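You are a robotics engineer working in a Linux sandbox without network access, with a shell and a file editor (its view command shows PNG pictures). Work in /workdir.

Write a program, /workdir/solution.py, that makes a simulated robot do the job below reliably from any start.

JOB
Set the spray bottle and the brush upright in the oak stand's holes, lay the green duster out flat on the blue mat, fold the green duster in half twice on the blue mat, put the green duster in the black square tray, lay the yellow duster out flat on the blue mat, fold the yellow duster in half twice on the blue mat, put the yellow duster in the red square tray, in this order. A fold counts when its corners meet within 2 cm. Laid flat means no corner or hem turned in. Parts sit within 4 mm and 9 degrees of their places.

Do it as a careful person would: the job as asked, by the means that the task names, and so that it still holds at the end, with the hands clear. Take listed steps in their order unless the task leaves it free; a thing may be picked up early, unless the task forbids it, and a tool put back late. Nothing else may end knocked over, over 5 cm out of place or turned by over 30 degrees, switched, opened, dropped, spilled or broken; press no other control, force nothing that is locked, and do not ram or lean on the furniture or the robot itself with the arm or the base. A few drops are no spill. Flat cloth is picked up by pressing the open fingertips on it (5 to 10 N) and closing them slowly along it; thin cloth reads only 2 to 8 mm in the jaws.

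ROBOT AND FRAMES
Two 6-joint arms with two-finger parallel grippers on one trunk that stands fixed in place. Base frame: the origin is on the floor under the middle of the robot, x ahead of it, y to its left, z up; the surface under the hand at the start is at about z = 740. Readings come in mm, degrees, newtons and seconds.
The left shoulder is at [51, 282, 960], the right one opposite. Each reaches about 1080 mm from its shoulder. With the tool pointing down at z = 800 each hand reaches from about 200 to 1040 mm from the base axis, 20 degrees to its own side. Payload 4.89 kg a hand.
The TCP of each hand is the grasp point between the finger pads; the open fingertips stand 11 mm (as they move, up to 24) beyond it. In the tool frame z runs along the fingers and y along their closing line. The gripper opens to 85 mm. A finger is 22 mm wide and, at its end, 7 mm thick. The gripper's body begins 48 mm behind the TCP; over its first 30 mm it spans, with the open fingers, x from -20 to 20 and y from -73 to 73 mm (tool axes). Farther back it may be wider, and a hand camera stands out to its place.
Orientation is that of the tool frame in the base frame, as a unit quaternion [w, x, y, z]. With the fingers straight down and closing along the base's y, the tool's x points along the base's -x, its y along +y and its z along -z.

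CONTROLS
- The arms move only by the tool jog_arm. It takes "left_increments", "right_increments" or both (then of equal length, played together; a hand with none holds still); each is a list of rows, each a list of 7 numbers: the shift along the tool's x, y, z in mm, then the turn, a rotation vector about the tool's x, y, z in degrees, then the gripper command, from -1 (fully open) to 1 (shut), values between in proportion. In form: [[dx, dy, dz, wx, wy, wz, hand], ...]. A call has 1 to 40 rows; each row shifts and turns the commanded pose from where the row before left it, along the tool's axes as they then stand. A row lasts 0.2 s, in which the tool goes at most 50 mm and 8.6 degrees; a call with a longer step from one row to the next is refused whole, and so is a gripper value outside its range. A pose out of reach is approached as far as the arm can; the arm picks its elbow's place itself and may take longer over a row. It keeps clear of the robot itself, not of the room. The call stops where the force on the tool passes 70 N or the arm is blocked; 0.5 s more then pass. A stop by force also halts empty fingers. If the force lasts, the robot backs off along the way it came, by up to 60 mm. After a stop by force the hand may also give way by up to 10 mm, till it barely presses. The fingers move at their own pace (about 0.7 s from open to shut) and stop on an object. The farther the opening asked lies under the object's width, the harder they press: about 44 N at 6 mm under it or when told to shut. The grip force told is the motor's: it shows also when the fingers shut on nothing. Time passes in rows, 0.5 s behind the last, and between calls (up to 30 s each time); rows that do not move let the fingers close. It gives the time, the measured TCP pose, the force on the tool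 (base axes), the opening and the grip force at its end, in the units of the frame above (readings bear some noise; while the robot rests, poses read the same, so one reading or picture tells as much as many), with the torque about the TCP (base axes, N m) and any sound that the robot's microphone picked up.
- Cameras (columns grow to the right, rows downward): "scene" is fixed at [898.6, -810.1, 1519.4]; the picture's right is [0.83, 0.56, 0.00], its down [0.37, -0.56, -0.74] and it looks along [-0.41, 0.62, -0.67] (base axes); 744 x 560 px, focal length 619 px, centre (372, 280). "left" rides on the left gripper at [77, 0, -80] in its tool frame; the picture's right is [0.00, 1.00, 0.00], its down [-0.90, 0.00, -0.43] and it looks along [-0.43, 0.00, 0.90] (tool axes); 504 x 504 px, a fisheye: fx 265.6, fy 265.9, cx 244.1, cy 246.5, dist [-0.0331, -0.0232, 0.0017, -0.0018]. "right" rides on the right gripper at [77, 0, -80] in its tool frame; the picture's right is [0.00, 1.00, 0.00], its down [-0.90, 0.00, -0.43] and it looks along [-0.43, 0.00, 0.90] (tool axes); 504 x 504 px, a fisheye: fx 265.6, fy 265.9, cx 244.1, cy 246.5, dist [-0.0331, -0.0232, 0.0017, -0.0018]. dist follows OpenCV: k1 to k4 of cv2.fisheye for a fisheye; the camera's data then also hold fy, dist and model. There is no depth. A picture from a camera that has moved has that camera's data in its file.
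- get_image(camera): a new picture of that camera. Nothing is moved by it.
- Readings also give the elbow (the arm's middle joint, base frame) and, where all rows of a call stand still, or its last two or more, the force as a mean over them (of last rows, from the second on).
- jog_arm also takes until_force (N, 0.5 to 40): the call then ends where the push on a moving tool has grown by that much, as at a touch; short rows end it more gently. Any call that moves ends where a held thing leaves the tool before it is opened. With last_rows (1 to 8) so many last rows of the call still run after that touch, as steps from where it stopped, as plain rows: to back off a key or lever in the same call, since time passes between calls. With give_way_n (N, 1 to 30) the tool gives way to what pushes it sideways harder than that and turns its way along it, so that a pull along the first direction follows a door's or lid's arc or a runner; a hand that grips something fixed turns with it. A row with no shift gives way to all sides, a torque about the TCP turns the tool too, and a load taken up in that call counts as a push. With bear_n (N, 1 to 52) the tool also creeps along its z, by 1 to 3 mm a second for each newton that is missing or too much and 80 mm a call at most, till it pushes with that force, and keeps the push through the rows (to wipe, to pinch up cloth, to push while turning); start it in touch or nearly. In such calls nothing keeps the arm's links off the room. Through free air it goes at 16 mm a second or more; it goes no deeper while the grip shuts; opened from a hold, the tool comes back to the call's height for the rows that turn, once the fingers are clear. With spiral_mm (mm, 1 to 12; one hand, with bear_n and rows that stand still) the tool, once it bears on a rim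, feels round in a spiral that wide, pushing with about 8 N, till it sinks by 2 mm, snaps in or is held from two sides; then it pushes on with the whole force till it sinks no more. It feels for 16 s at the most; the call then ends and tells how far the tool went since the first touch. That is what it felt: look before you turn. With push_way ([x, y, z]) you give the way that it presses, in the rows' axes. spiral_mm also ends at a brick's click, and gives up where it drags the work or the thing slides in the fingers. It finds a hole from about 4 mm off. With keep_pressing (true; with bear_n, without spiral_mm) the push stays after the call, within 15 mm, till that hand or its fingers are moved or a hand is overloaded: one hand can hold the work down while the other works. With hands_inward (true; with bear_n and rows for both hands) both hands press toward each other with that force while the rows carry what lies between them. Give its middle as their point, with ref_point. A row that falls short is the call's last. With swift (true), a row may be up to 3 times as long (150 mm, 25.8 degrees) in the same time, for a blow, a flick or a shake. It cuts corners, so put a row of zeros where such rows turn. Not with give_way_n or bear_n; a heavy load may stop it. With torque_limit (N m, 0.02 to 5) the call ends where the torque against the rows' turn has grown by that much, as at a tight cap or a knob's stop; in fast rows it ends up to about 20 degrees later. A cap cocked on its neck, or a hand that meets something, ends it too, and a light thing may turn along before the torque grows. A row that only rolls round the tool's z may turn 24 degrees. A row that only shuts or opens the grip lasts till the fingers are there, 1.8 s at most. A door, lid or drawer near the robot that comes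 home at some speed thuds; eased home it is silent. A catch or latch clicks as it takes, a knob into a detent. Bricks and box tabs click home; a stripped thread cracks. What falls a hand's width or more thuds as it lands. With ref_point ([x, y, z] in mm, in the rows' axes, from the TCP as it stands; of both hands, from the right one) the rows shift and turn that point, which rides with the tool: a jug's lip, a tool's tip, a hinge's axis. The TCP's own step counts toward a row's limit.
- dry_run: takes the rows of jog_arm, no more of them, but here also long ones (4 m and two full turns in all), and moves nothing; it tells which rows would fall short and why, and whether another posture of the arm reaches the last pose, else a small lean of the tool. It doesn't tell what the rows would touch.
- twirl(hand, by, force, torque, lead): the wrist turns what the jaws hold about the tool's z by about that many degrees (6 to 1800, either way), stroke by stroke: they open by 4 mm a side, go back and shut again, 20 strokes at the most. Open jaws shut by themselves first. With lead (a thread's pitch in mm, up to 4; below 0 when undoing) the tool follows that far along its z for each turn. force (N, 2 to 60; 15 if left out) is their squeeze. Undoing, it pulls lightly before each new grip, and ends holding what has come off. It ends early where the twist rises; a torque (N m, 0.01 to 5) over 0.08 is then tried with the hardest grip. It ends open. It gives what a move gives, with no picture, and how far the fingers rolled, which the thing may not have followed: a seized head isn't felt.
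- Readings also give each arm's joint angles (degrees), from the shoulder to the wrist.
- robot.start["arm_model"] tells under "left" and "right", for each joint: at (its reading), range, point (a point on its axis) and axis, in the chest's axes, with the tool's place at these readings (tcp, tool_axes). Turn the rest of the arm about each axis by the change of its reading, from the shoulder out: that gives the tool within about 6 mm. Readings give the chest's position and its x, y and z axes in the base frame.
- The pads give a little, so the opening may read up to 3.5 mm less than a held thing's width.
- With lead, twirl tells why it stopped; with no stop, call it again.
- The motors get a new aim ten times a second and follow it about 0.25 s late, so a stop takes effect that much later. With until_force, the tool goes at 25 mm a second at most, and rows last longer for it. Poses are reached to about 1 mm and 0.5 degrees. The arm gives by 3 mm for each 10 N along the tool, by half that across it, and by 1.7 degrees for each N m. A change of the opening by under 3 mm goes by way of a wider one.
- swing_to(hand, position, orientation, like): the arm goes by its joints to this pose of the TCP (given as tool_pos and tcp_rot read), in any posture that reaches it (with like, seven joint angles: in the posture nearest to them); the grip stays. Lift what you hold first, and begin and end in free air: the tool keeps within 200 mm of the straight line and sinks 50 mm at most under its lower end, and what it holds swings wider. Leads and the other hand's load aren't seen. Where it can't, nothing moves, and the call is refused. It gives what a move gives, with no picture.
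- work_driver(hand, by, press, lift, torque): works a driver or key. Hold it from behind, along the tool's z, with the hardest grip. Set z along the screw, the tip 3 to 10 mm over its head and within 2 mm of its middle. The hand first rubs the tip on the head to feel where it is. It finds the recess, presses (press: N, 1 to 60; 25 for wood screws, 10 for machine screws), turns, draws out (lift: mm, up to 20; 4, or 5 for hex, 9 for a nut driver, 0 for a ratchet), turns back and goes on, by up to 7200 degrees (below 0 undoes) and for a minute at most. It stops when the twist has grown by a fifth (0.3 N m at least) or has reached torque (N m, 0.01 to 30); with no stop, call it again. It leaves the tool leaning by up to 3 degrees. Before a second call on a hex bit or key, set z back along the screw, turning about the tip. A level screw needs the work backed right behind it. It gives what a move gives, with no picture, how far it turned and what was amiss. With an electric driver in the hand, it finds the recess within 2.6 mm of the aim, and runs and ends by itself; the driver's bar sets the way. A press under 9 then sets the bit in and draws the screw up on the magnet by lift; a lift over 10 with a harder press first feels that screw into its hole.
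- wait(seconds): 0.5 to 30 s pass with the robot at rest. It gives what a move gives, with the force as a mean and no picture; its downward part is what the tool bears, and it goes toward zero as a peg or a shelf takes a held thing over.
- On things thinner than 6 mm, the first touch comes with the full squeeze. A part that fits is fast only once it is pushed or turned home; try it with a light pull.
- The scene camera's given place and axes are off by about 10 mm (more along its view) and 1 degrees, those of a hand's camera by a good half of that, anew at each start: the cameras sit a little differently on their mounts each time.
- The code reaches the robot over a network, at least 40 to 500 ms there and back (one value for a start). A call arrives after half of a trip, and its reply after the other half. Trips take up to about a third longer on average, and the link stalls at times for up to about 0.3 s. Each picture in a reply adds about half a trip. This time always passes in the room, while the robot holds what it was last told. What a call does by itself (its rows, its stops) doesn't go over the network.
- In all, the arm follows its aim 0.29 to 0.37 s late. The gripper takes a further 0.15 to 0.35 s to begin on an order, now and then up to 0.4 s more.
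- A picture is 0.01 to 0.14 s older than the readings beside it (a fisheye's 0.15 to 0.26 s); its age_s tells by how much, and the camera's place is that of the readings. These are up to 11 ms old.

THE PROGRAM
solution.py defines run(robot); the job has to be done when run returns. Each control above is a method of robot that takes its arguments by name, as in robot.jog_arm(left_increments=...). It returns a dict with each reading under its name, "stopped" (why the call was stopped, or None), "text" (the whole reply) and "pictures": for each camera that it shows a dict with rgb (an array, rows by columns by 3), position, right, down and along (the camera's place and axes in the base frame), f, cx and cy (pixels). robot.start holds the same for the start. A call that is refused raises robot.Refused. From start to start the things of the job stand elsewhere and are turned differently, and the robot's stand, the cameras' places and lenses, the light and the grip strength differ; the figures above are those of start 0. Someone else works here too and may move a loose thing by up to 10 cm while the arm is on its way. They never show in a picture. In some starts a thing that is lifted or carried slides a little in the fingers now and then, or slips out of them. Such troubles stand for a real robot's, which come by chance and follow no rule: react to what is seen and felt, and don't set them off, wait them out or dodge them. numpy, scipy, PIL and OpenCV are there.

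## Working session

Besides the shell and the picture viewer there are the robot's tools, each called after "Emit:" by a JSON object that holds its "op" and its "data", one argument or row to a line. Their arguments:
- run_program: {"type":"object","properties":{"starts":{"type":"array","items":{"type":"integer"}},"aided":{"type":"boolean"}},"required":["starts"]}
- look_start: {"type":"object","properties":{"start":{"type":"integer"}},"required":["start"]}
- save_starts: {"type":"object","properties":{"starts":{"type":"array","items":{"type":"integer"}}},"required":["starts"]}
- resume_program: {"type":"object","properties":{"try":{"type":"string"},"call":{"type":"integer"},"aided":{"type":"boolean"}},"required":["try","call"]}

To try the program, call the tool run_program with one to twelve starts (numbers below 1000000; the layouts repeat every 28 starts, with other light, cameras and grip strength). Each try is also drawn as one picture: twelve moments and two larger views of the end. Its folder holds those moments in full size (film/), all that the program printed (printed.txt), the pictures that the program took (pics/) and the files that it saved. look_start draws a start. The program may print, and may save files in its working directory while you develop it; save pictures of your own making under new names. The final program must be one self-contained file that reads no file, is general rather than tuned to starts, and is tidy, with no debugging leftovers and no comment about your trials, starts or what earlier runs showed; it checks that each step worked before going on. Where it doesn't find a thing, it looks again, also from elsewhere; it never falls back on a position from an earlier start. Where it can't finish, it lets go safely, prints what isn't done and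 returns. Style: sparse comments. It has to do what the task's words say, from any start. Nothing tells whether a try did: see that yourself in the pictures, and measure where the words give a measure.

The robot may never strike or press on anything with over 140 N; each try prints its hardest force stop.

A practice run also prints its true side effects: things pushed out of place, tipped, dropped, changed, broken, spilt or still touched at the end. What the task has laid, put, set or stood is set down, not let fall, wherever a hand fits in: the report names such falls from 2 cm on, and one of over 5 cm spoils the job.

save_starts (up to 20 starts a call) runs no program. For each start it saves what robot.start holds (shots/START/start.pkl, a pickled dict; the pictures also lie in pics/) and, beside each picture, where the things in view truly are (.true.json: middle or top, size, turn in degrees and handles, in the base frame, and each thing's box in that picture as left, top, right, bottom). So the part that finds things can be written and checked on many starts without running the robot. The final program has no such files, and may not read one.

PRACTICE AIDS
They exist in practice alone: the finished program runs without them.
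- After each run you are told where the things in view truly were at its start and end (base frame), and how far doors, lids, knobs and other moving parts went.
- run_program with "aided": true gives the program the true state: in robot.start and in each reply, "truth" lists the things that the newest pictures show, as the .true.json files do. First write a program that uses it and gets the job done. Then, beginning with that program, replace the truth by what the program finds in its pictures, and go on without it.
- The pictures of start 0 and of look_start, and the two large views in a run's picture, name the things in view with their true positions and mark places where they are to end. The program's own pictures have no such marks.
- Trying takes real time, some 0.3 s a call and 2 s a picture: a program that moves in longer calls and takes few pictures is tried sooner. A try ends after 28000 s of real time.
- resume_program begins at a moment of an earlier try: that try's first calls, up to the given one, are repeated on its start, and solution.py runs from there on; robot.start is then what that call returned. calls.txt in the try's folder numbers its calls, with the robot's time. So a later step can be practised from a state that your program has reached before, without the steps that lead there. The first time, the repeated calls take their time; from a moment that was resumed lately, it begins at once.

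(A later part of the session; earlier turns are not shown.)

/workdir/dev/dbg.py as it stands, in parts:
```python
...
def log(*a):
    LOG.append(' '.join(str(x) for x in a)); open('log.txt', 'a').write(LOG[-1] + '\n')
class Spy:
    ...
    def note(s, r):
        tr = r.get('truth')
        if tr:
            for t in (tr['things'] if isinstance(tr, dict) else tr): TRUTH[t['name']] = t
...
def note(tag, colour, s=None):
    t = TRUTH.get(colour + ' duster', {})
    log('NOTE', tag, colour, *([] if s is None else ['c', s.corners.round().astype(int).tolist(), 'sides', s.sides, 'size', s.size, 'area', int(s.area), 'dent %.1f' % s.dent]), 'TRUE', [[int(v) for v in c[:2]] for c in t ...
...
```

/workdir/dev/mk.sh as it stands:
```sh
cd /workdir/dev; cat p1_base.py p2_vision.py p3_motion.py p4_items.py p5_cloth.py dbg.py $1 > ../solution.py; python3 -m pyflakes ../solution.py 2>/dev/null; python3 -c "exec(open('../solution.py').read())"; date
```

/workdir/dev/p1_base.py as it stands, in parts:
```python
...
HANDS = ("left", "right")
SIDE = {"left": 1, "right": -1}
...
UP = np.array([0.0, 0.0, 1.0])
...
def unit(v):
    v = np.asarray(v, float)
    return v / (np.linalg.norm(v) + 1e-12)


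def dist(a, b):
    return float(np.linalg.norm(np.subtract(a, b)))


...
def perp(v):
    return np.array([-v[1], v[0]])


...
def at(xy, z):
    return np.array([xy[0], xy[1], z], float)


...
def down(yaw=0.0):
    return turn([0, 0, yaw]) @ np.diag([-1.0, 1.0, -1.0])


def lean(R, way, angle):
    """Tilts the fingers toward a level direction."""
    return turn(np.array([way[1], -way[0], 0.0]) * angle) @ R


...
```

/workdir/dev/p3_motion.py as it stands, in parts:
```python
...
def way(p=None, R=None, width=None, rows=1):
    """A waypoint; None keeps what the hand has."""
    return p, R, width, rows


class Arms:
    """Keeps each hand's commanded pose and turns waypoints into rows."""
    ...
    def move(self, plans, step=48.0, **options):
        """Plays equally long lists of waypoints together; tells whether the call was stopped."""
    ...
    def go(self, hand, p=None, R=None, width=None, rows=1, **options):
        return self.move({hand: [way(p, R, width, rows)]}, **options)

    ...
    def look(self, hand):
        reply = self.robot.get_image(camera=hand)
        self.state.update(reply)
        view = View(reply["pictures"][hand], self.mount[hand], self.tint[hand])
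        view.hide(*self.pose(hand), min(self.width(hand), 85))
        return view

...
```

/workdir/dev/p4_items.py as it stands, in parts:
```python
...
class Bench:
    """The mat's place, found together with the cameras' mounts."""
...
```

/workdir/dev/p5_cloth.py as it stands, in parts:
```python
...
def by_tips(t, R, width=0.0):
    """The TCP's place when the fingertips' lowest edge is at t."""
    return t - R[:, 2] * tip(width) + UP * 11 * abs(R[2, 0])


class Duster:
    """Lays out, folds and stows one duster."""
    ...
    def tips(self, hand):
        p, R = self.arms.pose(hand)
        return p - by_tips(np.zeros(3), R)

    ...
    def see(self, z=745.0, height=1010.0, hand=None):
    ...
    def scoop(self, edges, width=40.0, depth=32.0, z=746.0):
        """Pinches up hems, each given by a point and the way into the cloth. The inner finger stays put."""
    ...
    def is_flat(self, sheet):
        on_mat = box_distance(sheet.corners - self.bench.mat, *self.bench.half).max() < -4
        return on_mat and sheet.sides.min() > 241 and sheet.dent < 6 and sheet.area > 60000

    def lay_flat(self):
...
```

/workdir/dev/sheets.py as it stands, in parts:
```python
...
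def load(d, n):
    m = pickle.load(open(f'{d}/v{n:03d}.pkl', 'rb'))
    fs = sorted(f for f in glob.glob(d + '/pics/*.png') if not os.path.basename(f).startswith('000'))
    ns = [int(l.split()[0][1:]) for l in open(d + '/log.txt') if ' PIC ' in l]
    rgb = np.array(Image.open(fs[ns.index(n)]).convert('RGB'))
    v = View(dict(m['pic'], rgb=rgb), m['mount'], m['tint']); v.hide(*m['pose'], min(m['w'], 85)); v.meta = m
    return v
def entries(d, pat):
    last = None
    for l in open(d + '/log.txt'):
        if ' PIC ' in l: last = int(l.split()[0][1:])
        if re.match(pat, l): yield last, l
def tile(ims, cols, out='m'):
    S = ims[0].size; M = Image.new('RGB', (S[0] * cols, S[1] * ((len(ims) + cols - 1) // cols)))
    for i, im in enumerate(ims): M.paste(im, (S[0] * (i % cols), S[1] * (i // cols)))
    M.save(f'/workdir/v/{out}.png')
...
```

View /workdir/v/m.png

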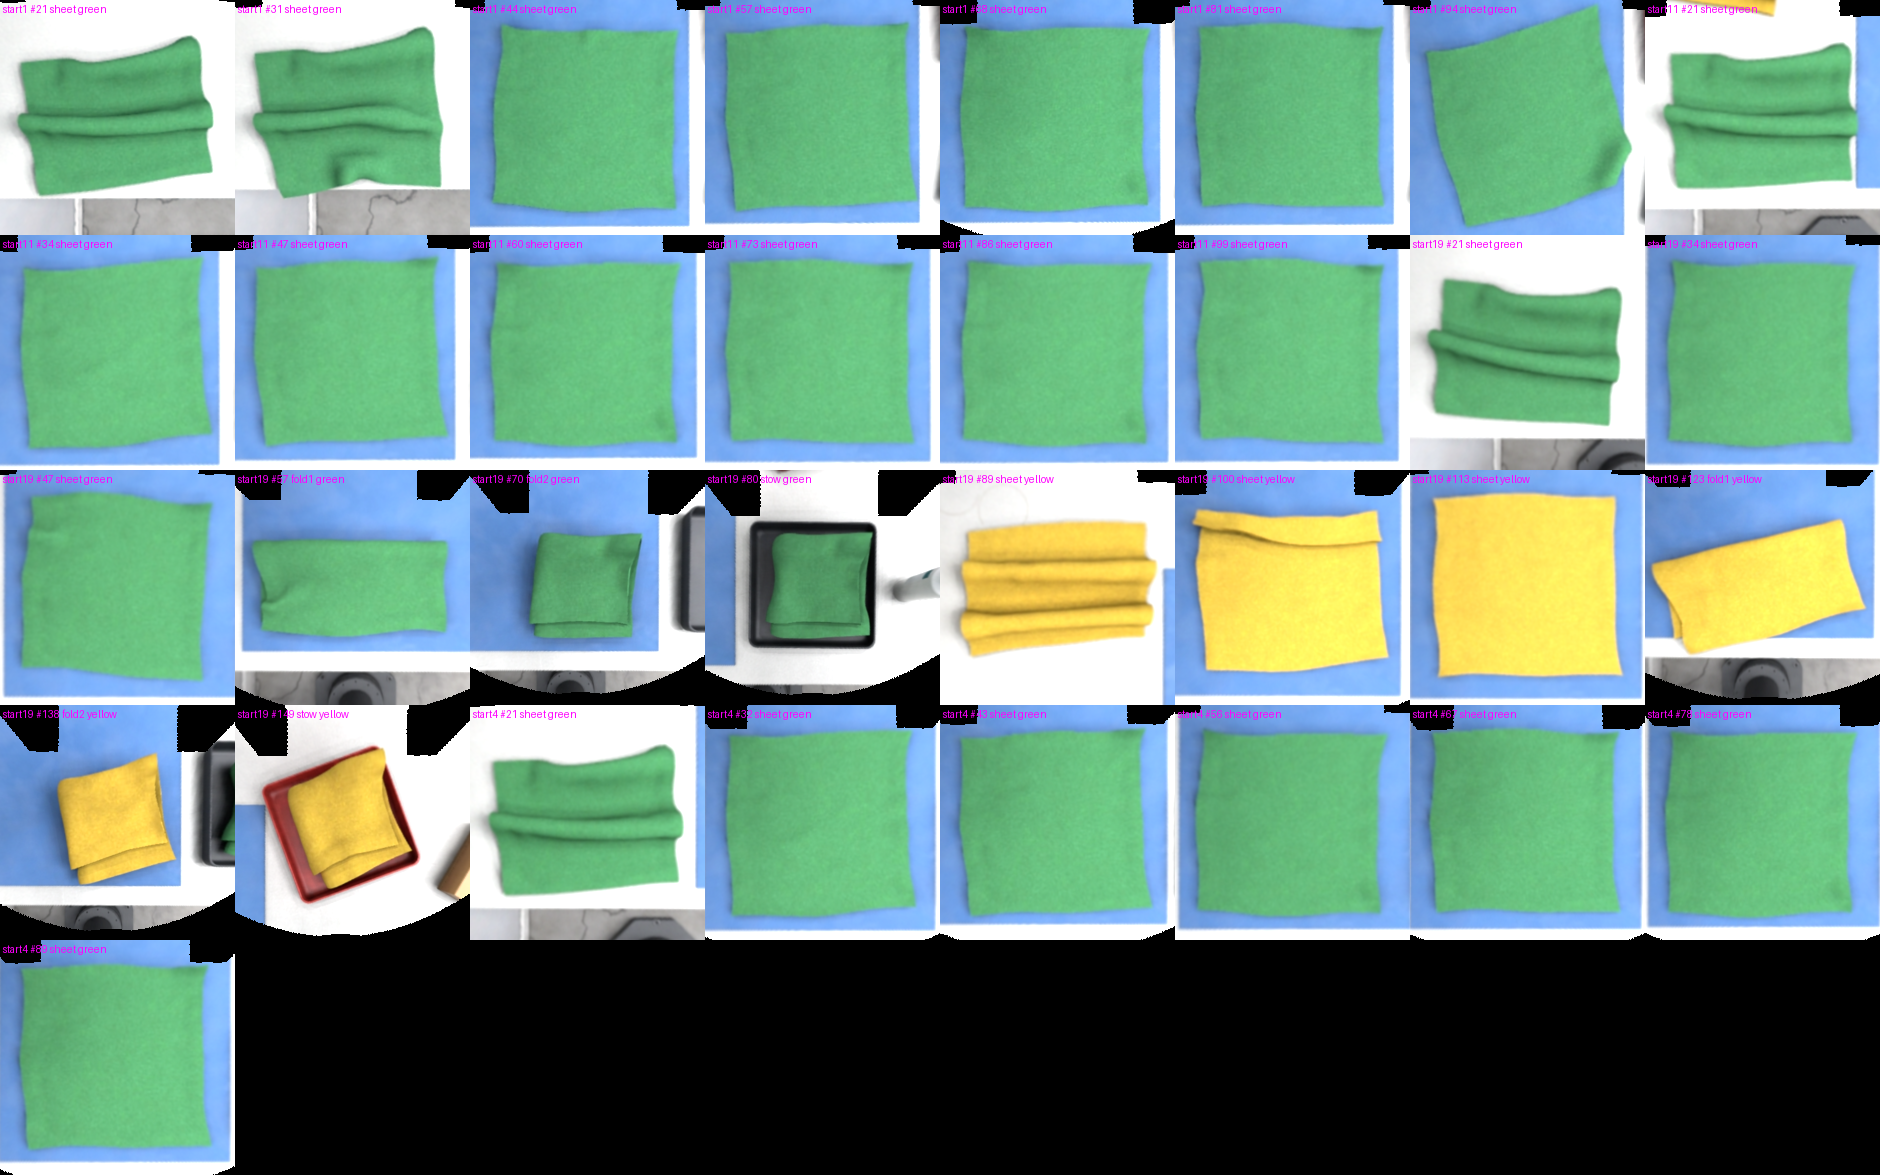

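```bash
cd /workdir/dev; grep -v "look_from\|park\|PIC\|NOTE" ../runs/013_start19/log.txt | sed -n '/^#9[0-9] /,$p' | cut -c1-230 | head -44; python3 sheets.py '013_start19' 'PEEK' 90 745 4 460; cp ../v/m.png ../v/m2.png;  python3 sheets.py '013_start19' 'NOTE (fold|stow)' 160 752 3 600
```

```text
#90 t=218.7 scoop:751<spread:790<lay_flat:822  | l [731.1, 421.3, 773.9] F[-0.7, -0.1, 0.0] w40.7 | r [757.7, 206.9, 775.2] F[0.3, 0.4, 0.7] w40.8  
#91 t=220.6 scoop:752<spread:790<lay_flat:822 {'bear_n': 7} | l [730.6, 422.5, 766.6] F[1.2, -2.4, 7.9] w40.7 | r [757.8, 211.1, 768.5] F[0.6, -1.4, 7.0] w40.8  
#92 t=223.2 scoop:753<spread:790<lay_flat:822 {'bear_n': 7} | l [748.1, 424.7, 768.2] F[-1.1, 0.0, 6.4] w4.5 | r [774.3, 214.8, 769.9] F[-2.0, -0.7, 8.4] w4.8  
#93 t=231.1 spread:801<lay_flat:822  | l [413.6, 100.2, 1010.5] F[0.2, 0.5, -0.8] w3.9 | r [414.4, -108.1, 1008.3] F[0.9, -0.5, -0.7] w4.8  
#94 t=237.2 spread:803<lay_flat:822  | l [677.4, 98.0, 773.4] F[-1.2, 0.1, 5.1] w4.7 | r [676.9, -108.8, 774.3] F[-1.6, -0.2, 3.6] w5.2  
#95 t=239.7 release:764<spread:805<lay_flat:822  | l [694.5, 99.7, 842.8] F[0.2, 0.3, -0.2] w40.4 | r [695.0, -108.6, 843.2] F[0.1, -0.7, -0.2] w39.6  
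#98 t=245.1 rise:473<see:734<lay_flat:814  | l [694.2, 100.0, 859.0] F[0.3, 0.2, 0.0] w40.1  
#101 t=254.5 scoop:751<spread:790<lay_flat:822  | l [480.5, 87.9, 771.5] F[0.0, -0.1, 0.3] w40.5 | r [495.9, -130.5, 772.6] F[-0.6, -0.2, 0.7] w40.7  
#102 t=257.7 scoop:752<spread:790<lay_flat:822 {'bear_n': 7} | l [481.7, 88.2, 767.1] F[-0.4, 1.2, 6.4] w41.1 | r [496.9, -130.6, 767.0] F[0.2, -0.7, 6.4] w40.8  
#103 t=261.1 scoop:753<spread:790<lay_flat:822 {'bear_n': 7} | l [499.5, 89.5, 769.7] F[-0.6, -0.8, 9.2] w6.8 | r [514.7, -129.0, 769.0] F[-1.1, 0.4, 9.6] w5.2  
#104 t=266.3 spread:801<lay_flat:822  | l [412.2, 106.0, 1010.5] F[0.7, -1.1, -0.1] w4.8 | r [412.7, -113.8, 1009.5] F[0.6, 0.3, -0.3] w5.2  
#105 t=272.4 spread:803<lay_flat:822  | l [676.8, 105.6, 773.1] F[-0.8, -1.1, 3.6] w4.8 | r [676.0, -115.5, 771.5] F[-0.4, 1.1, 1.5] w5.2  
#106 t=274.9 release:764<spread:805<lay_flat:822  | l [693.8, 106.5, 841.4] F[-0.6, 0.8, -0.4] w40.4 | r [693.0, -115.4, 841.3] F[0.0, 0.3, -1.0] w39.8  
#109 t=280.3 rise:473<see:734<lay_flat:814  | l [693.6, 106.2, 858.1] F[0.8, -0.6, 0.2] w40.4  
#114 t=292.3 scoop:751<fold_first:837  | l [700.3, 105.2, 771.3] F[-0.1, 1.2, 0.2] w40.4 | r [701.5, -111.9, 772.6] F[0.5, 0.2, -0.7] w40.5  
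#115 t=294.2 scoop:752<fold_first:837 {'bear_n': 7} | l [700.6, 105.1, 767.4] F[-0.7, 0.7, 7.0] w40.8 | r [702.2, -111.6, 767.2] F[-0.6, -0.8, 7.2] w41.0  
#116 t=296.8 scoop:753<fold_first:837 {'bear_n': 7} | l [682.9, 105.2, 769.3] F[1.2, 0.2, 6.5] w3.5 | r [685.1, -111.7, 769.6] F[2.1, 1.1, 7.4] w7.2  
#117 t=300.9 swing:832<fold_first:841  | l [489.5, 89.5, 777.3] F[0.2, 0.2, 1.7] w3.5 | r [490.9, -125.9, 775.9] F[-0.8, -0.7, 1.4] w6.3  
#118 t=303.4 release:764<fold_first:842  | l [470.4, 88.8, 847.2] F[-0.3, 0.5, -0.5] w39.9 | r [473.0, -126.7, 846.2] F[-0.2, 0.1, 0.0] w40.2  
#121 t=309.0 rise:473<see:734  | l [470.7, 90.2, 857.7] F[-0.1, 0.3, 0.1] w39.9  
#124 t=315.8 scoop:751<fold_second:849  | l [469.5, 100.3, 774.5] F[0.4, 0.3, 0.6] w49.9  
#125 t=317.6 scoop:752<fold_second:849 {'bear_n': 7} | l [469.7, 100.1, 768.0] F[-0.4, -0.8, 5.7] w50.6  
#126 t=320.3 scoop:753<fold_second:849 {'bear_n': 7} | l [475.7, 78.8, 772.2] F[1.0, 2.7, 7.1] w9.1  
#127 t=324.4 swing:832<fold_second:850  | l [522.8, -100.5, 788.4] F[-0.2, 0.6, 1.0] w8.7  
#128 t=326.9 release:764<fold_second:851  | l [526.8, -122.1, 878.3] F[0.1, 0.2, 0.5] w50.1  
#130 t=331.4 rise:473<survey:517<find_tray:855  | r [396.4, -520.4, 1000.1] F[-0.3, -0.1, -0.5] w85.3  
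#139 t=344.5 rise:473<peek:937  | r [558.5, -75.6, 868.2] F[1.3, -0.5, 0.0] w85.3  
PEEK fold2 141 [ 466.8 -156.7] 45
#142 t=350.2 scoop:751<stow:867  | r [505.0, -31.5, 782.5] F[0.4, -0.5, 0.0] w60.1  
#143 t=352.1 scoop:752<stow:867 {'bear_n': 7} | r [505.1, -31.3, 773.1] F[-0.3, -0.3, 4.3] w60.1  
#144 t=355.5 scoop:753<stow:867 {'bear_n': 7} | r [512.8, -57.6, 777.2] F[-0.3, 1.7, 7.5] w12.6  
#145 t=364.5 stow:874  | r [835.0, -350.7, 858.6] F[0.4, 0.4, -1.2] w11.9  
#146 t=367.2 stow:874  | r [803.7, -266.2, 784.7] F[0.9, -0.5, 0.9] w11.9  
#147 t=369.6 release:764<stow:876  | r [791.9, -239.8, 884.5] F[0.1, -0.8, -0.1] w60.5  
tray (array([ 812.2, -286.7]), np.float64(20.224239536177848)) {'top': [812.0, -287.0, 744.0], 'yaw': -70.0}
#150 t=373.4 rise:473<peek:937  | r [852.5, -288.5, 869.2] F[-0.3, 0.9, 0.4] w85.4  
PEEK stow 152 [ 778.2 -380. ] 45
```

View /workdir/v/m2.png

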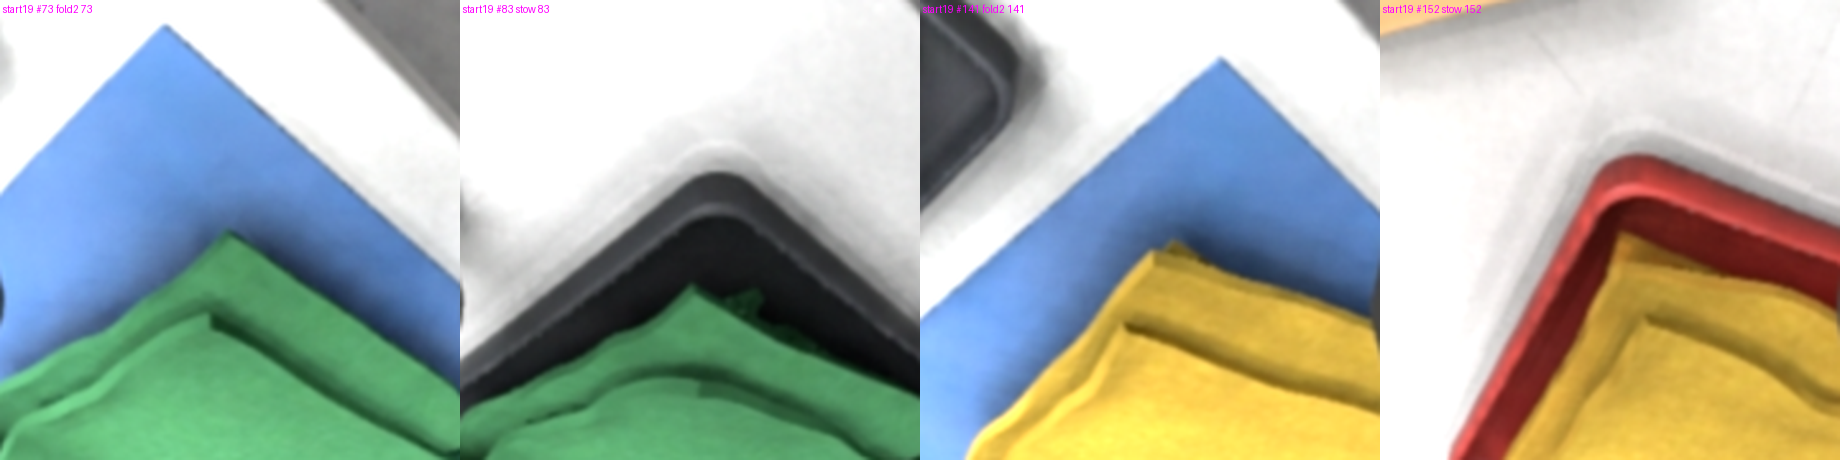

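View /workdir/v/m.png

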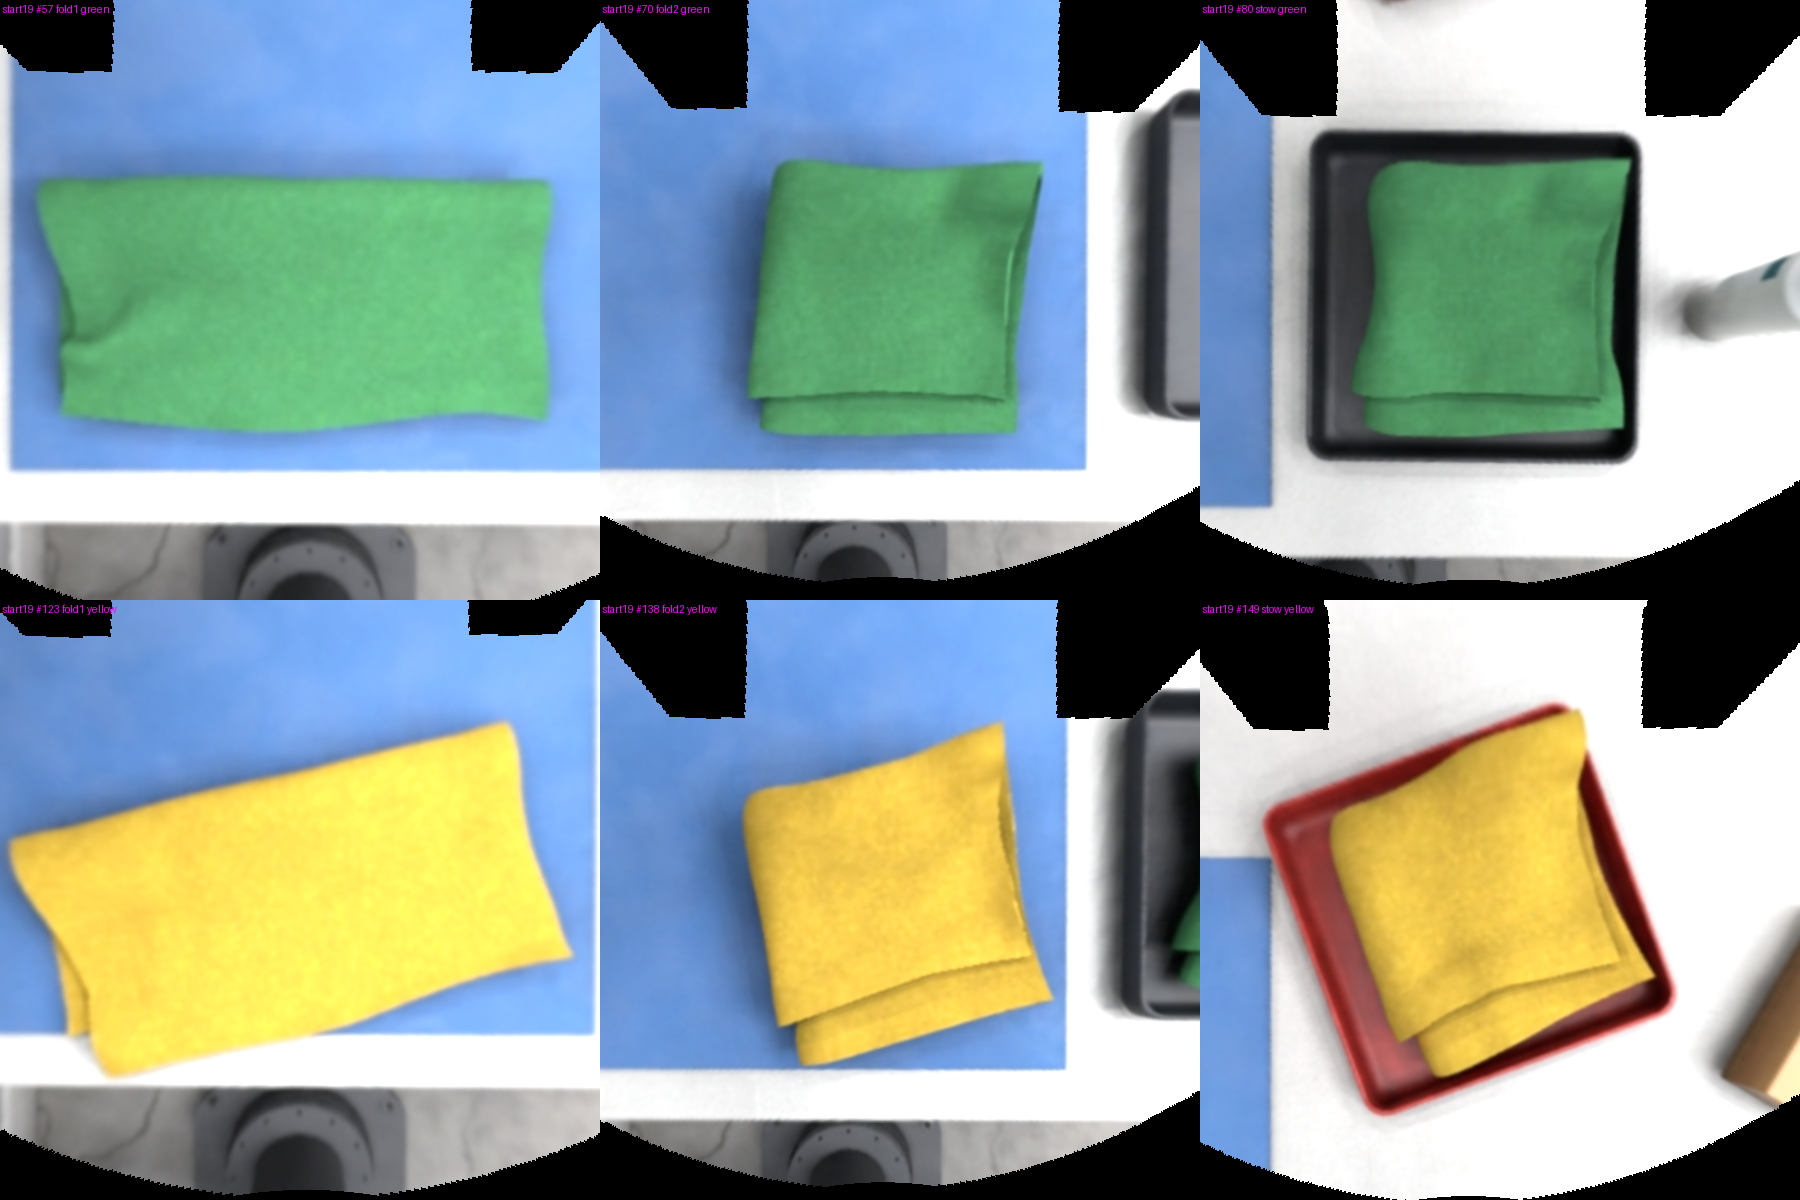

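```bash
cd /workdir/dev; sed -i 's/sheet.dent < 6 and/sheet.dent < 12 and/' p5_cloth.py; cat > m_f1.py <<'E'
BIAS, SHORT = 0, 38
def both(arms, tag):
    for h in HANDS: arms.look(h); log('SHOT', tag, h)
def run(robot):
    arms = Arms(Spy(robot))
    bench = Bench(arms)
    d = Duster(arms, bench, 'green', 'black')
    s = d.lay_flat(); c = s.corners
    far, near = unit(c[2] - c[1]), unit(c[3] - c[0])
    d.scoop({"left": (c[2] - far * 20, perp(far)), "right": (c[1] + far * 20, perp(far))})
    both(arms, 'scooped')
    t = {h: d.tips(h) for h in HANDS}; R = {h: arms.aim[h][1] for h in HANDS}
    half = dist(t["left"], t["right"]) / 2
    middle = (c[0] + c[3]) / 2 - perp(near) * 30 - near * BIAS
    e = {h: at(middle + near * SIDE[h] * half, 759) for h in HANDS}
    A = np.linspace(0, np.pi, 17)[1:]
    for part in (A[:5], A[5:9], A[9:13], A[13:]):
        arms.move({h: [way(by_tips(t[h] + (e[h] - t[h]) * (1 - np.cos(a)) / 2 + UP * 80 * np.sin(a), R[h])) for a in part] + [way(rows=2)] for h in HANDS})
        both(arms, 'arc'); note('arc', 'green')
    arms.move({h: [way(arms.aim[h][0] + at(perp(near) * 18, 0), None, 40, 4), way(rows=2)] for h in HANDS})
    both(arms, 'open')
    arms.move({h: [way(arms.aim[h][0] + UP * 60, None, 40, 4), way(rows=2)] for h in HANDS})
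    both(arms, 'up')
    d.place = (c[0] + c[3]) / 2 - perp(near) * 62
    s = d.see(750, 990); note('fold1', 'green', s)
E
sh mk.sh m_f1.py
```

```text
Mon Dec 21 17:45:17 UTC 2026
```

Emit:
{"op": "run_program", "data": {
  "starts": [4,19],
  "aided": true
}}

```text
start 4: the program ran to its end; ended at 111 s after 60 calls; force stops 0; side effects: none; picture: runs/014_start4/film.png
truly, at the start (base frame, mm): oak stand middle [584.0, -511.0, 756.0], turned 58.0 degrees; spray bottle middle [810.0, -506.0, 790.0], turned -33.0 degrees; dusting brush middle [495.0, -424.0, 780.0], turned -86.0 degrees; green duster middle [571.0, 325.0, 751.0]; blue mat top [685.0, -5.0, 742.0], turned -90.0 degrees; duster tray black top [591.0, -280.0, 744.0], turned -91.0 degrees; yellow duster middle [864.0, 349.0, 753.0]; duster tray red top [817.0, -304.0, 744.0], turned -105.0 degrees
truly, at the end (base frame, mm): oak stand middle [584.0, -511.0, 756.0], turned 58.0 degrees; spray bottle middle [810.0, -506.0, 790.0], turned -33.0 degrees; dusting brush middle [495.0, -424.0, 780.0], turned -86.0 degrees; green duster middle [561.0, -1.0, 749.0]; blue mat top [685.0, -5.0, 742.0], turned -90.0 degrees; duster tray black top [591.0, -280.0, 744.0], turned -91.0 degrees; yellow duster middle [864.0, 349.0, 753.0]; duster tray red top [817.0, -304.0, 744.0], turned -105.0 degrees; square tray middle [591.0, -280.0, 750.0], turned -91.0 degrees; square tray middle [817.0, -304.0, 750.0], turned -105.0 degrees

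start 19: the program ran to its end; ended at 117 s after 62 calls; force stops 0; side effects: none; picture: runs/014_start19/film.png
truly, at the start (base frame, mm): oak stand middle [754.0, -482.0, 756.0], turned -30.0 degrees; spray bottle middle [534.0, -422.0, 790.0], turned 38.0 degrees; dusting brush middle [641.0, -522.0, 780.0], turned -132.0 degrees; green duster middle [520.0, 391.0, 751.0]; blue mat top [635.0, -5.0, 742.0], turned -90.0 degrees; duster tray black top [540.0, -290.0, 744.0], turned -91.0 degrees; yellow duster middle [814.0, 320.0, 753.0]; duster tray red top [812.0, -287.0, 744.0], turned -70.0 degrees; square tray middle [540.0, -290.0, 750.0], turned -91.0 degrees; square tray middle [812.0, -287.0, 750.0], turned -70.0 degrees
truly, at the end (base frame, mm): oak stand middle [754.0, -482.0, 756.0], turned -30.0 degrees; spray bottle middle [534.0, -422.0, 790.0], turned 38.0 degrees; dusting brush middle [641.0, -522.0, 780.0], turned -132.0 degrees; green duster middle [513.0, 6.0, 749.0]; blue mat top [635.0, -5.0, 742.0], turned -90.0 degrees; duster tray black top [540.0, -290.0, 744.0], turned -91.0 degrees; yellow duster middle [814.0, 320.0, 753.0]; duster tray red top [812.0, -287.0, 744.0], turned -70.0 degrees; square tray middle [540.0, -290.0, 750.0], turned -91.0 degrees; square tray middle [812.0, -287.0, 750.0], turned -70.0 degrees
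```

```bash
cd /workdir/dev; for s in 4 19; do sed -n '/NOTE sheet/,$p' ../runs/014_start$s/log.txt | grep -v "look_from\|park\|PIC\|SHOT\|spread\|rise" | cut -c1-200 | tail -15; done; cat > shots.py <<'E'
from sheets import *
ims = []; cols = int(sys.argv[3]); S = int(sys.argv[4]); box = tuple(map(int, sys.argv[5].split(',')))
for d in sorted(glob.glob('/workdir/runs/' + sys.argv[1])):
  for h in HANDS:
    for n, l in entries(d, sys.argv[2]):
        v = load(d, n)
        if v.meta['hand'] != h: continue
        im = Image.fromarray(np.uint8(np.clip(v.rgb * 1.15, 0, 1) ** .8 * 255)).crop(box).resize((S, S * (box[3] - box[1]) // (box[2] - box[0])), Image.LANCZOS)
        ImageDraw.Draw(im).text((3, 3), f'{d.split("_")[-1]} #{n} ' + ' '.join(l.split()[1:3]), fill=(255, 0, 255)); ims.append(im)
tile(ims, cols)
E
python3 shots.py '014_*' SHOT 7 275 20,130,480,450
```

```text
NOTE sheet green c [[509, -136], [762, -135], [759, 124], [503, 125]] sides [253.5 258.5 255.5 261.6] size [265.3 268. ] area 66435 dent 8.5 TRUE [[762, -135], [755, 122], [504, 124], [510, -138]] 754
#33 t=80.7 scoop:751  | l [747.9, 103.4, 771.1] F[1.2, 0.0, -0.3] w40.3 | r [751.3, -115.5, 772.7] F[0.7, 0.4, 0.5] w39.6  
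#34 t=82.6 scoop:752 {'bear_n': 7} | l [748.6, 103.5, 766.8] F[-0.7, 1.2, 6.6] w41.4 | r [751.5, -115.5, 767.1] F[-0.8, -1.2, 8.7] w40.2  
#35 t=85.2 scoop:753 {'bear_n': 7} | l [730.8, 102.1, 769.8] F[-0.8, -1.6, 7.7] w2.8 | r [734.3, -115.8, 769.0] F[1.9, -0.1, 7.6] w6.0  
#38 t=88.1   | l [686.7, 102.7, 835.2] F[0.0, -0.4, -0.9] w2.4 | r [689.2, -114.5, 834.7] F[0.7, -0.3, 0.0] w5.3  
NOTE arc green TRUE [[689, -140], [687, 123], [506, 124], [512, -137]] 834.0
#41 t=90.8   | l [613.5, 103.8, 854.8] F[-0.3, -0.5, 0.4] w2.4 | r [615.1, -115.1, 853.9] F[-0.3, 0.5, -0.3] w5.3  
NOTE arc green TRUE [[640, -128], [648, 131], [506, 124], [512, -137]] 854.0
#44 t=93.4   | l [550.5, 104.6, 824.3] F[-0.4, -0.4, -1.0] w2.4 | r [553.5, -113.1, 824.5] F[-0.2, 0.9, 0.0] w5.3  
NOTE arc green TRUE [[622, -130], [627, 132], [506, 124], [512, -137]] 823.0
#47 t=95.9   | l [533.9, 105.0, 781.7] F[0.3, 0.5, -0.3] w2.4 | r [537.4, -113.4, 781.1] F[0.8, 0.1, 0.4] w5.3  
NOTE arc green TRUE [[621, -130], [628, 131], [510, 125], [511, -136]] 781.0
#50 t=98.6   | l [515.9, 104.2, 781.7] F[0.0, 0.3, 0.7] w40.2 | r [518.8, -113.6, 781.0] F[0.4, 0.0, 0.5] w40.1  
#53 t=101.3   | l [515.8, 104.1, 841.3] F[-0.1, 0.2, -0.4] w40.2 | r [518.8, -112.9, 840.9] F[-0.2, 0.6, -0.7] w40.1  
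NOTE fold1 green c [[483, -124], [617, -135], [633, 135], [503, 126]] sides [134.4 270.4 129.8 251.3] size [136.2 276.8] area 33767 dent 7.8 TRUE [[629, 130], [502, 125], [483, -128], [617, -132]] 761
NOTE sheet green c [[456, -126], [709, -136], [719, 124], [462, 133]] sides [253.2 260.2 256.7 259.6] size [266.3 266.9] area 65769 dent 9.0 TRUE [[715, 122], [462, 134], [455, -128], [708, -136]] 757
#35 t=85.0 scoop:751  | l [706.3, 104.0, 772.0] F[0.7, -0.7, -0.2] w39.9 | r [697.0, -117.0, 773.0] F[-0.8, -0.3, -0.8] w40.5  
#36 t=86.9 scoop:752 {'bear_n': 7} | l [706.8, 103.7, 767.2] F[-1.4, 0.0, 7.0] w40.9 | r [697.5, -117.2, 767.6] F[-1.5, -0.4, 5.8] w40.8  
#37 t=89.6 scoop:753 {'bear_n': 7} | l [690.0, 104.3, 769.3] F[2.2, 0.4, 7.1] w5.2 | r [680.0, -116.1, 769.2] F[0.5, 0.1, 6.6] w7.6  
#40 t=92.6   | l [644.8, 106.5, 836.4] F[0.2, 0.2, -0.1] w4.4 | r [635.3, -114.9, 835.0] F[0.3, 0.6, -0.1] w4.7  
NOTE arc green TRUE [[646, 124], [467, 135], [458, -126], [635, -131]] 834.0
#43 t=95.4   | l [569.8, 110.5, 854.0] F[0.8, -0.5, -0.8] w4.4 | r [562.6, -111.2, 853.3] F[-1.0, 0.1, -0.2] w4.7  
NOTE arc green TRUE [[607, 134], [467, 135], [457, -126], [583, -126]] 851.0
#46 t=98.2   | l [506.9, 112.7, 824.2] F[-0.8, 0.2, -0.8] w4.4 | r [502.4, -108.4, 825.4] F[0.2, -0.1, 0.5] w4.7  
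NOTE arc green TRUE [[584, 136], [467, 135], [457, -126], [568, -125]] 822.0
#49 t=100.8   | l [490.7, 113.7, 779.9] F[-0.9, -0.1, 1.2] w4.4 | r [484.7, -107.7, 781.7] F[0.3, 0.4, -0.2] w4.7  
NOTE arc green TRUE [[586, 134], [474, 136], [460, -125], [560, -123]] 778.0
#52 t=103.6   | l [471.7, 113.7, 780.1] F[0.6, 0.8, -0.5] w39.8 | r [468.0, -107.4, 780.7] F[0.6, -0.7, -0.3] w40.3  
#55 t=106.5   | l [471.5, 113.7, 840.9] F[0.1, -0.7, -1.4] w39.8 | r [467.0, -107.1, 842.0] F[0.0, 0.2, 0.2] w40.3  
NOTE fold1 green c [[430, -117], [566, -129], [589, 139], [458, 134]] sides [136.7 269.5 130.3 252.2] size [139.4 275.1] area 34285 dent 5.7 TRUE [[586, 134], [456, 135], [429, -120], [564, -125]] 764
```

View /workdir/v/m.png

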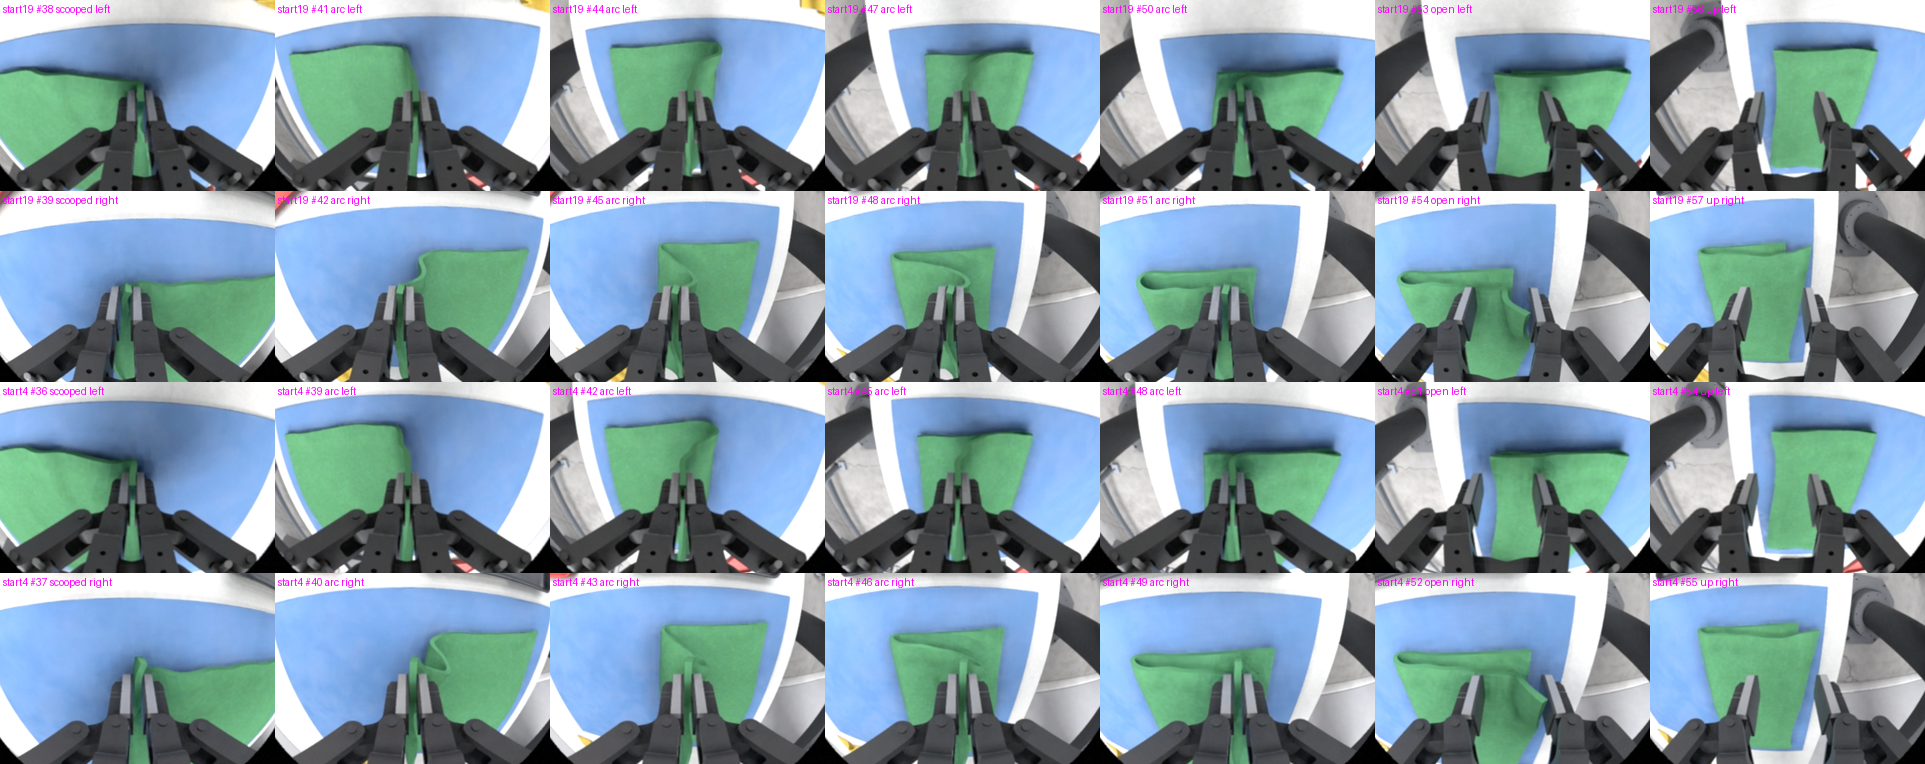

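```bash
cd /workdir/dev; python3 - <<'E'
from sheets import *
ims=[]
for d,ns in (('014_start19',(38,41,50,53,39,42,51,54)),('014_start4',(36,39,48,51,37,40,49,52))):
    for n in ns:
        v=load('../runs/'+d,n)
        im=Image.fromarray(np.uint8(np.clip(v.rgb*1.25,0,1)**.9*255)).crop((140,200,360,360)).resize((460,335),Image.LANCZOS)
        ImageDraw.Draw(im).text((3,3),f'{d} {n} {v.meta["hand"]}',fill=(255,0,255)); ims.append(im)
tile(ims,4)
E
```

```text
(no output)
```

View /workdir/v/m.png

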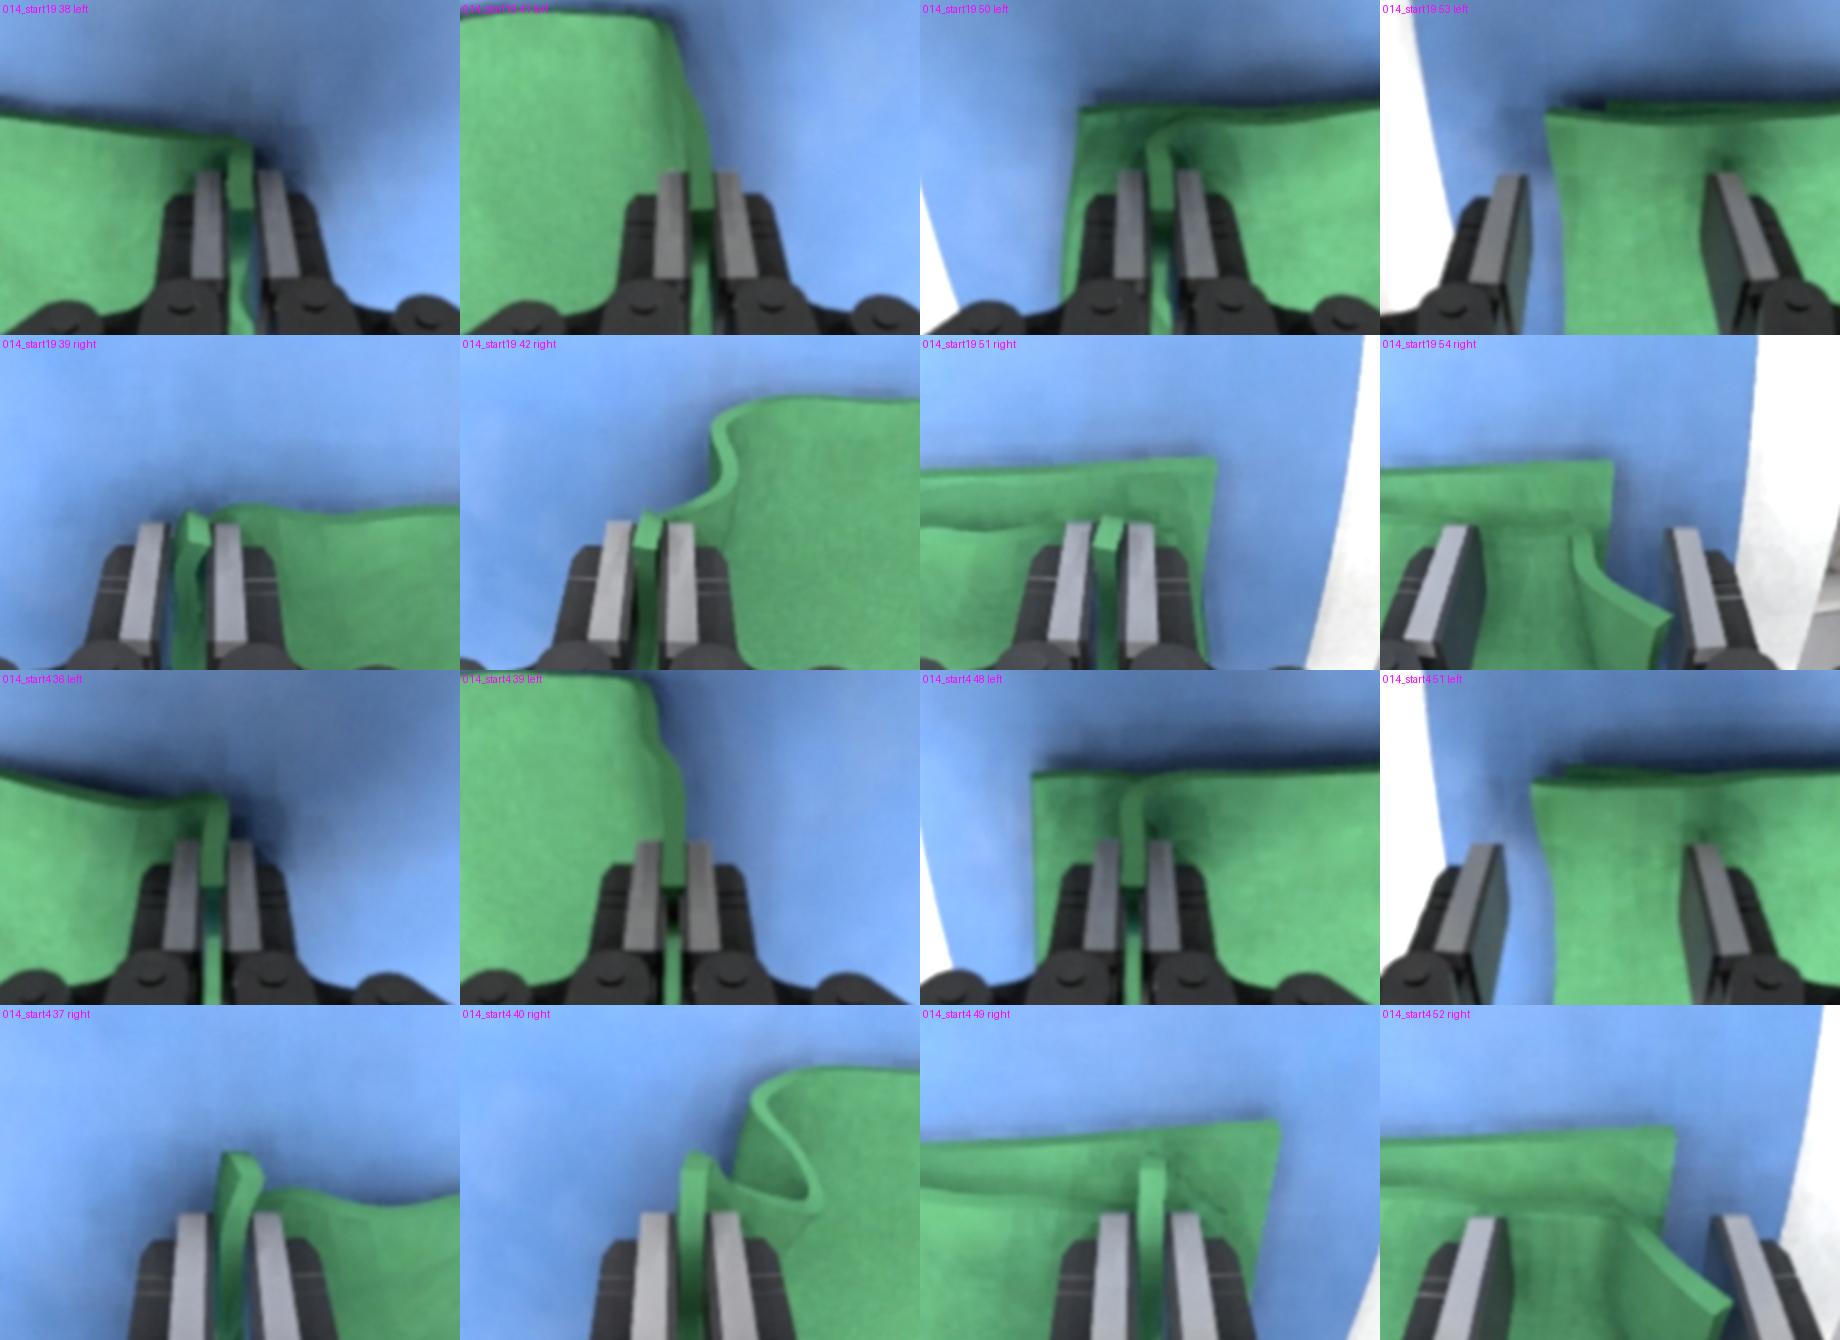

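```bash
cd /workdir/dev; python3 - <<'E'
import pickle
K={i:[round(v) for v in pickle.load(open(f'../shots/{i}/start.pkl','rb'))['left_tool_pos']] for i in range(28)}
s=open('dbg.py').read()
s+=f'''
KEYS = {K}
def which(robot): return min(KEYS, key=lambda i: dist(KEYS[i], robot.start['left_tool_pos']))
def both(arms, tag):
    for h in HANDS: arms.look(h); log('SHOT', tag, h)
'''
open('dbg.py','w').write(s)
E
cat > m_f1.py <<'E'
BIAS, SHORT = 0, 38
VAR = {2: dict(inset=36), 4: dict(width=28, depth=20), 5: dict(tilt=35), 6: dict(inset=11), 8: dict(height=115), 11: dict(inset=48, tilt=35)}
def run(robot):
    P = dict(inset=20, width=40, depth=32, tilt=0, height=80); P.update(VAR[which(robot)]); log('PAR', P)
    arms = Arms(Spy(robot))
    bench = Bench(arms)
    d = Duster(arms, bench, 'green', 'black')
    s = d.lay_flat(); c = s.corners
    far, near = unit(c[2] - c[1]), unit(c[3] - c[0])
    d.scoop({"left": (c[2] - far * P['inset'], perp(far)), "right": (c[1] + far * P['inset'], perp(far))}, P['width'], P['depth'])
    t = {h: d.tips(h) for h in HANDS}; R = {h: arms.aim[h][1] for h in HANDS}
    half = dist(t["left"], t["right"]) / 2
    middle = (c[0] + c[3]) / 2 - perp(near) * (P['depth'] - 2)
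    e = {h: at(middle + near * SIDE[h] * half, 759 + P['tilt'] / 7) for h in HANDS}
    A = np.linspace(0, np.pi, 17)[1:]
    def wp(h, a):
        Q = lean(R[h], -perp(near), P['tilt'] * min(1, a / 2))
        return way(by_tips(t[h] + (e[h] - t[h]) * (1 - np.cos(a)) / 2 + UP * P['height'] * np.sin(a), Q), Q)
    for part in (A[:6], A[6:]):
        arms.move({h: [wp(h, a) for a in part] + [way(rows=2)] for h in HANDS})
        both(arms, 'arc'); note('arc', 'green')
    if P['tilt']:
        o = {h: arms.aim[h][1][:, 1] * np.sign(arms.aim[h][1][2, 1]) for h in HANDS}
        arms.move({h: [way(arms.aim[h][0] + o[h] * 8, None, 20, 4), way(arms.aim[h][0] + o[h] * 8 + at(perp(near) * 45, 10), rows=4)] for h in HANDS})
    else:
        arms.move({h: [way(arms.aim[h][0] + at(perp(near) * (P['width'] / 2 - 2), 0), None, P['width'], 4), way(rows=2)] for h in HANDS})
    arms.move({h: [way(arms.aim[h][0] + UP * 60, R[h], 40, 4), way(rows=2)] for h in HANDS})
    both(arms, 'up')
    d.place = (c[0] + c[3]) / 2 - perp(near) * 62
    s = d.see(750, 990); note('fold1', 'green', s); c = s.corners
    for force, k in ((4, 1),):
        p = (c[0] + c[3]) / 2 + [40, 0]
        arms.move({'left': [way(by_tips(at(p, 800), down(0)), down(0), 0), way(by_tips(at(p, 757), down(0)), rows=4)]})
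        arms.go('left', rows=6, bear_n=force)
        arms.go('left', arms.aim['left'][0] + [40, 0, 0], rows=8, bear_n=force)
        s = d.see(750, 990); note('slid', 'green', s); c = s.corners
E
sh mk.sh m_f1.py
```

```text
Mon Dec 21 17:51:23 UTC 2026
```

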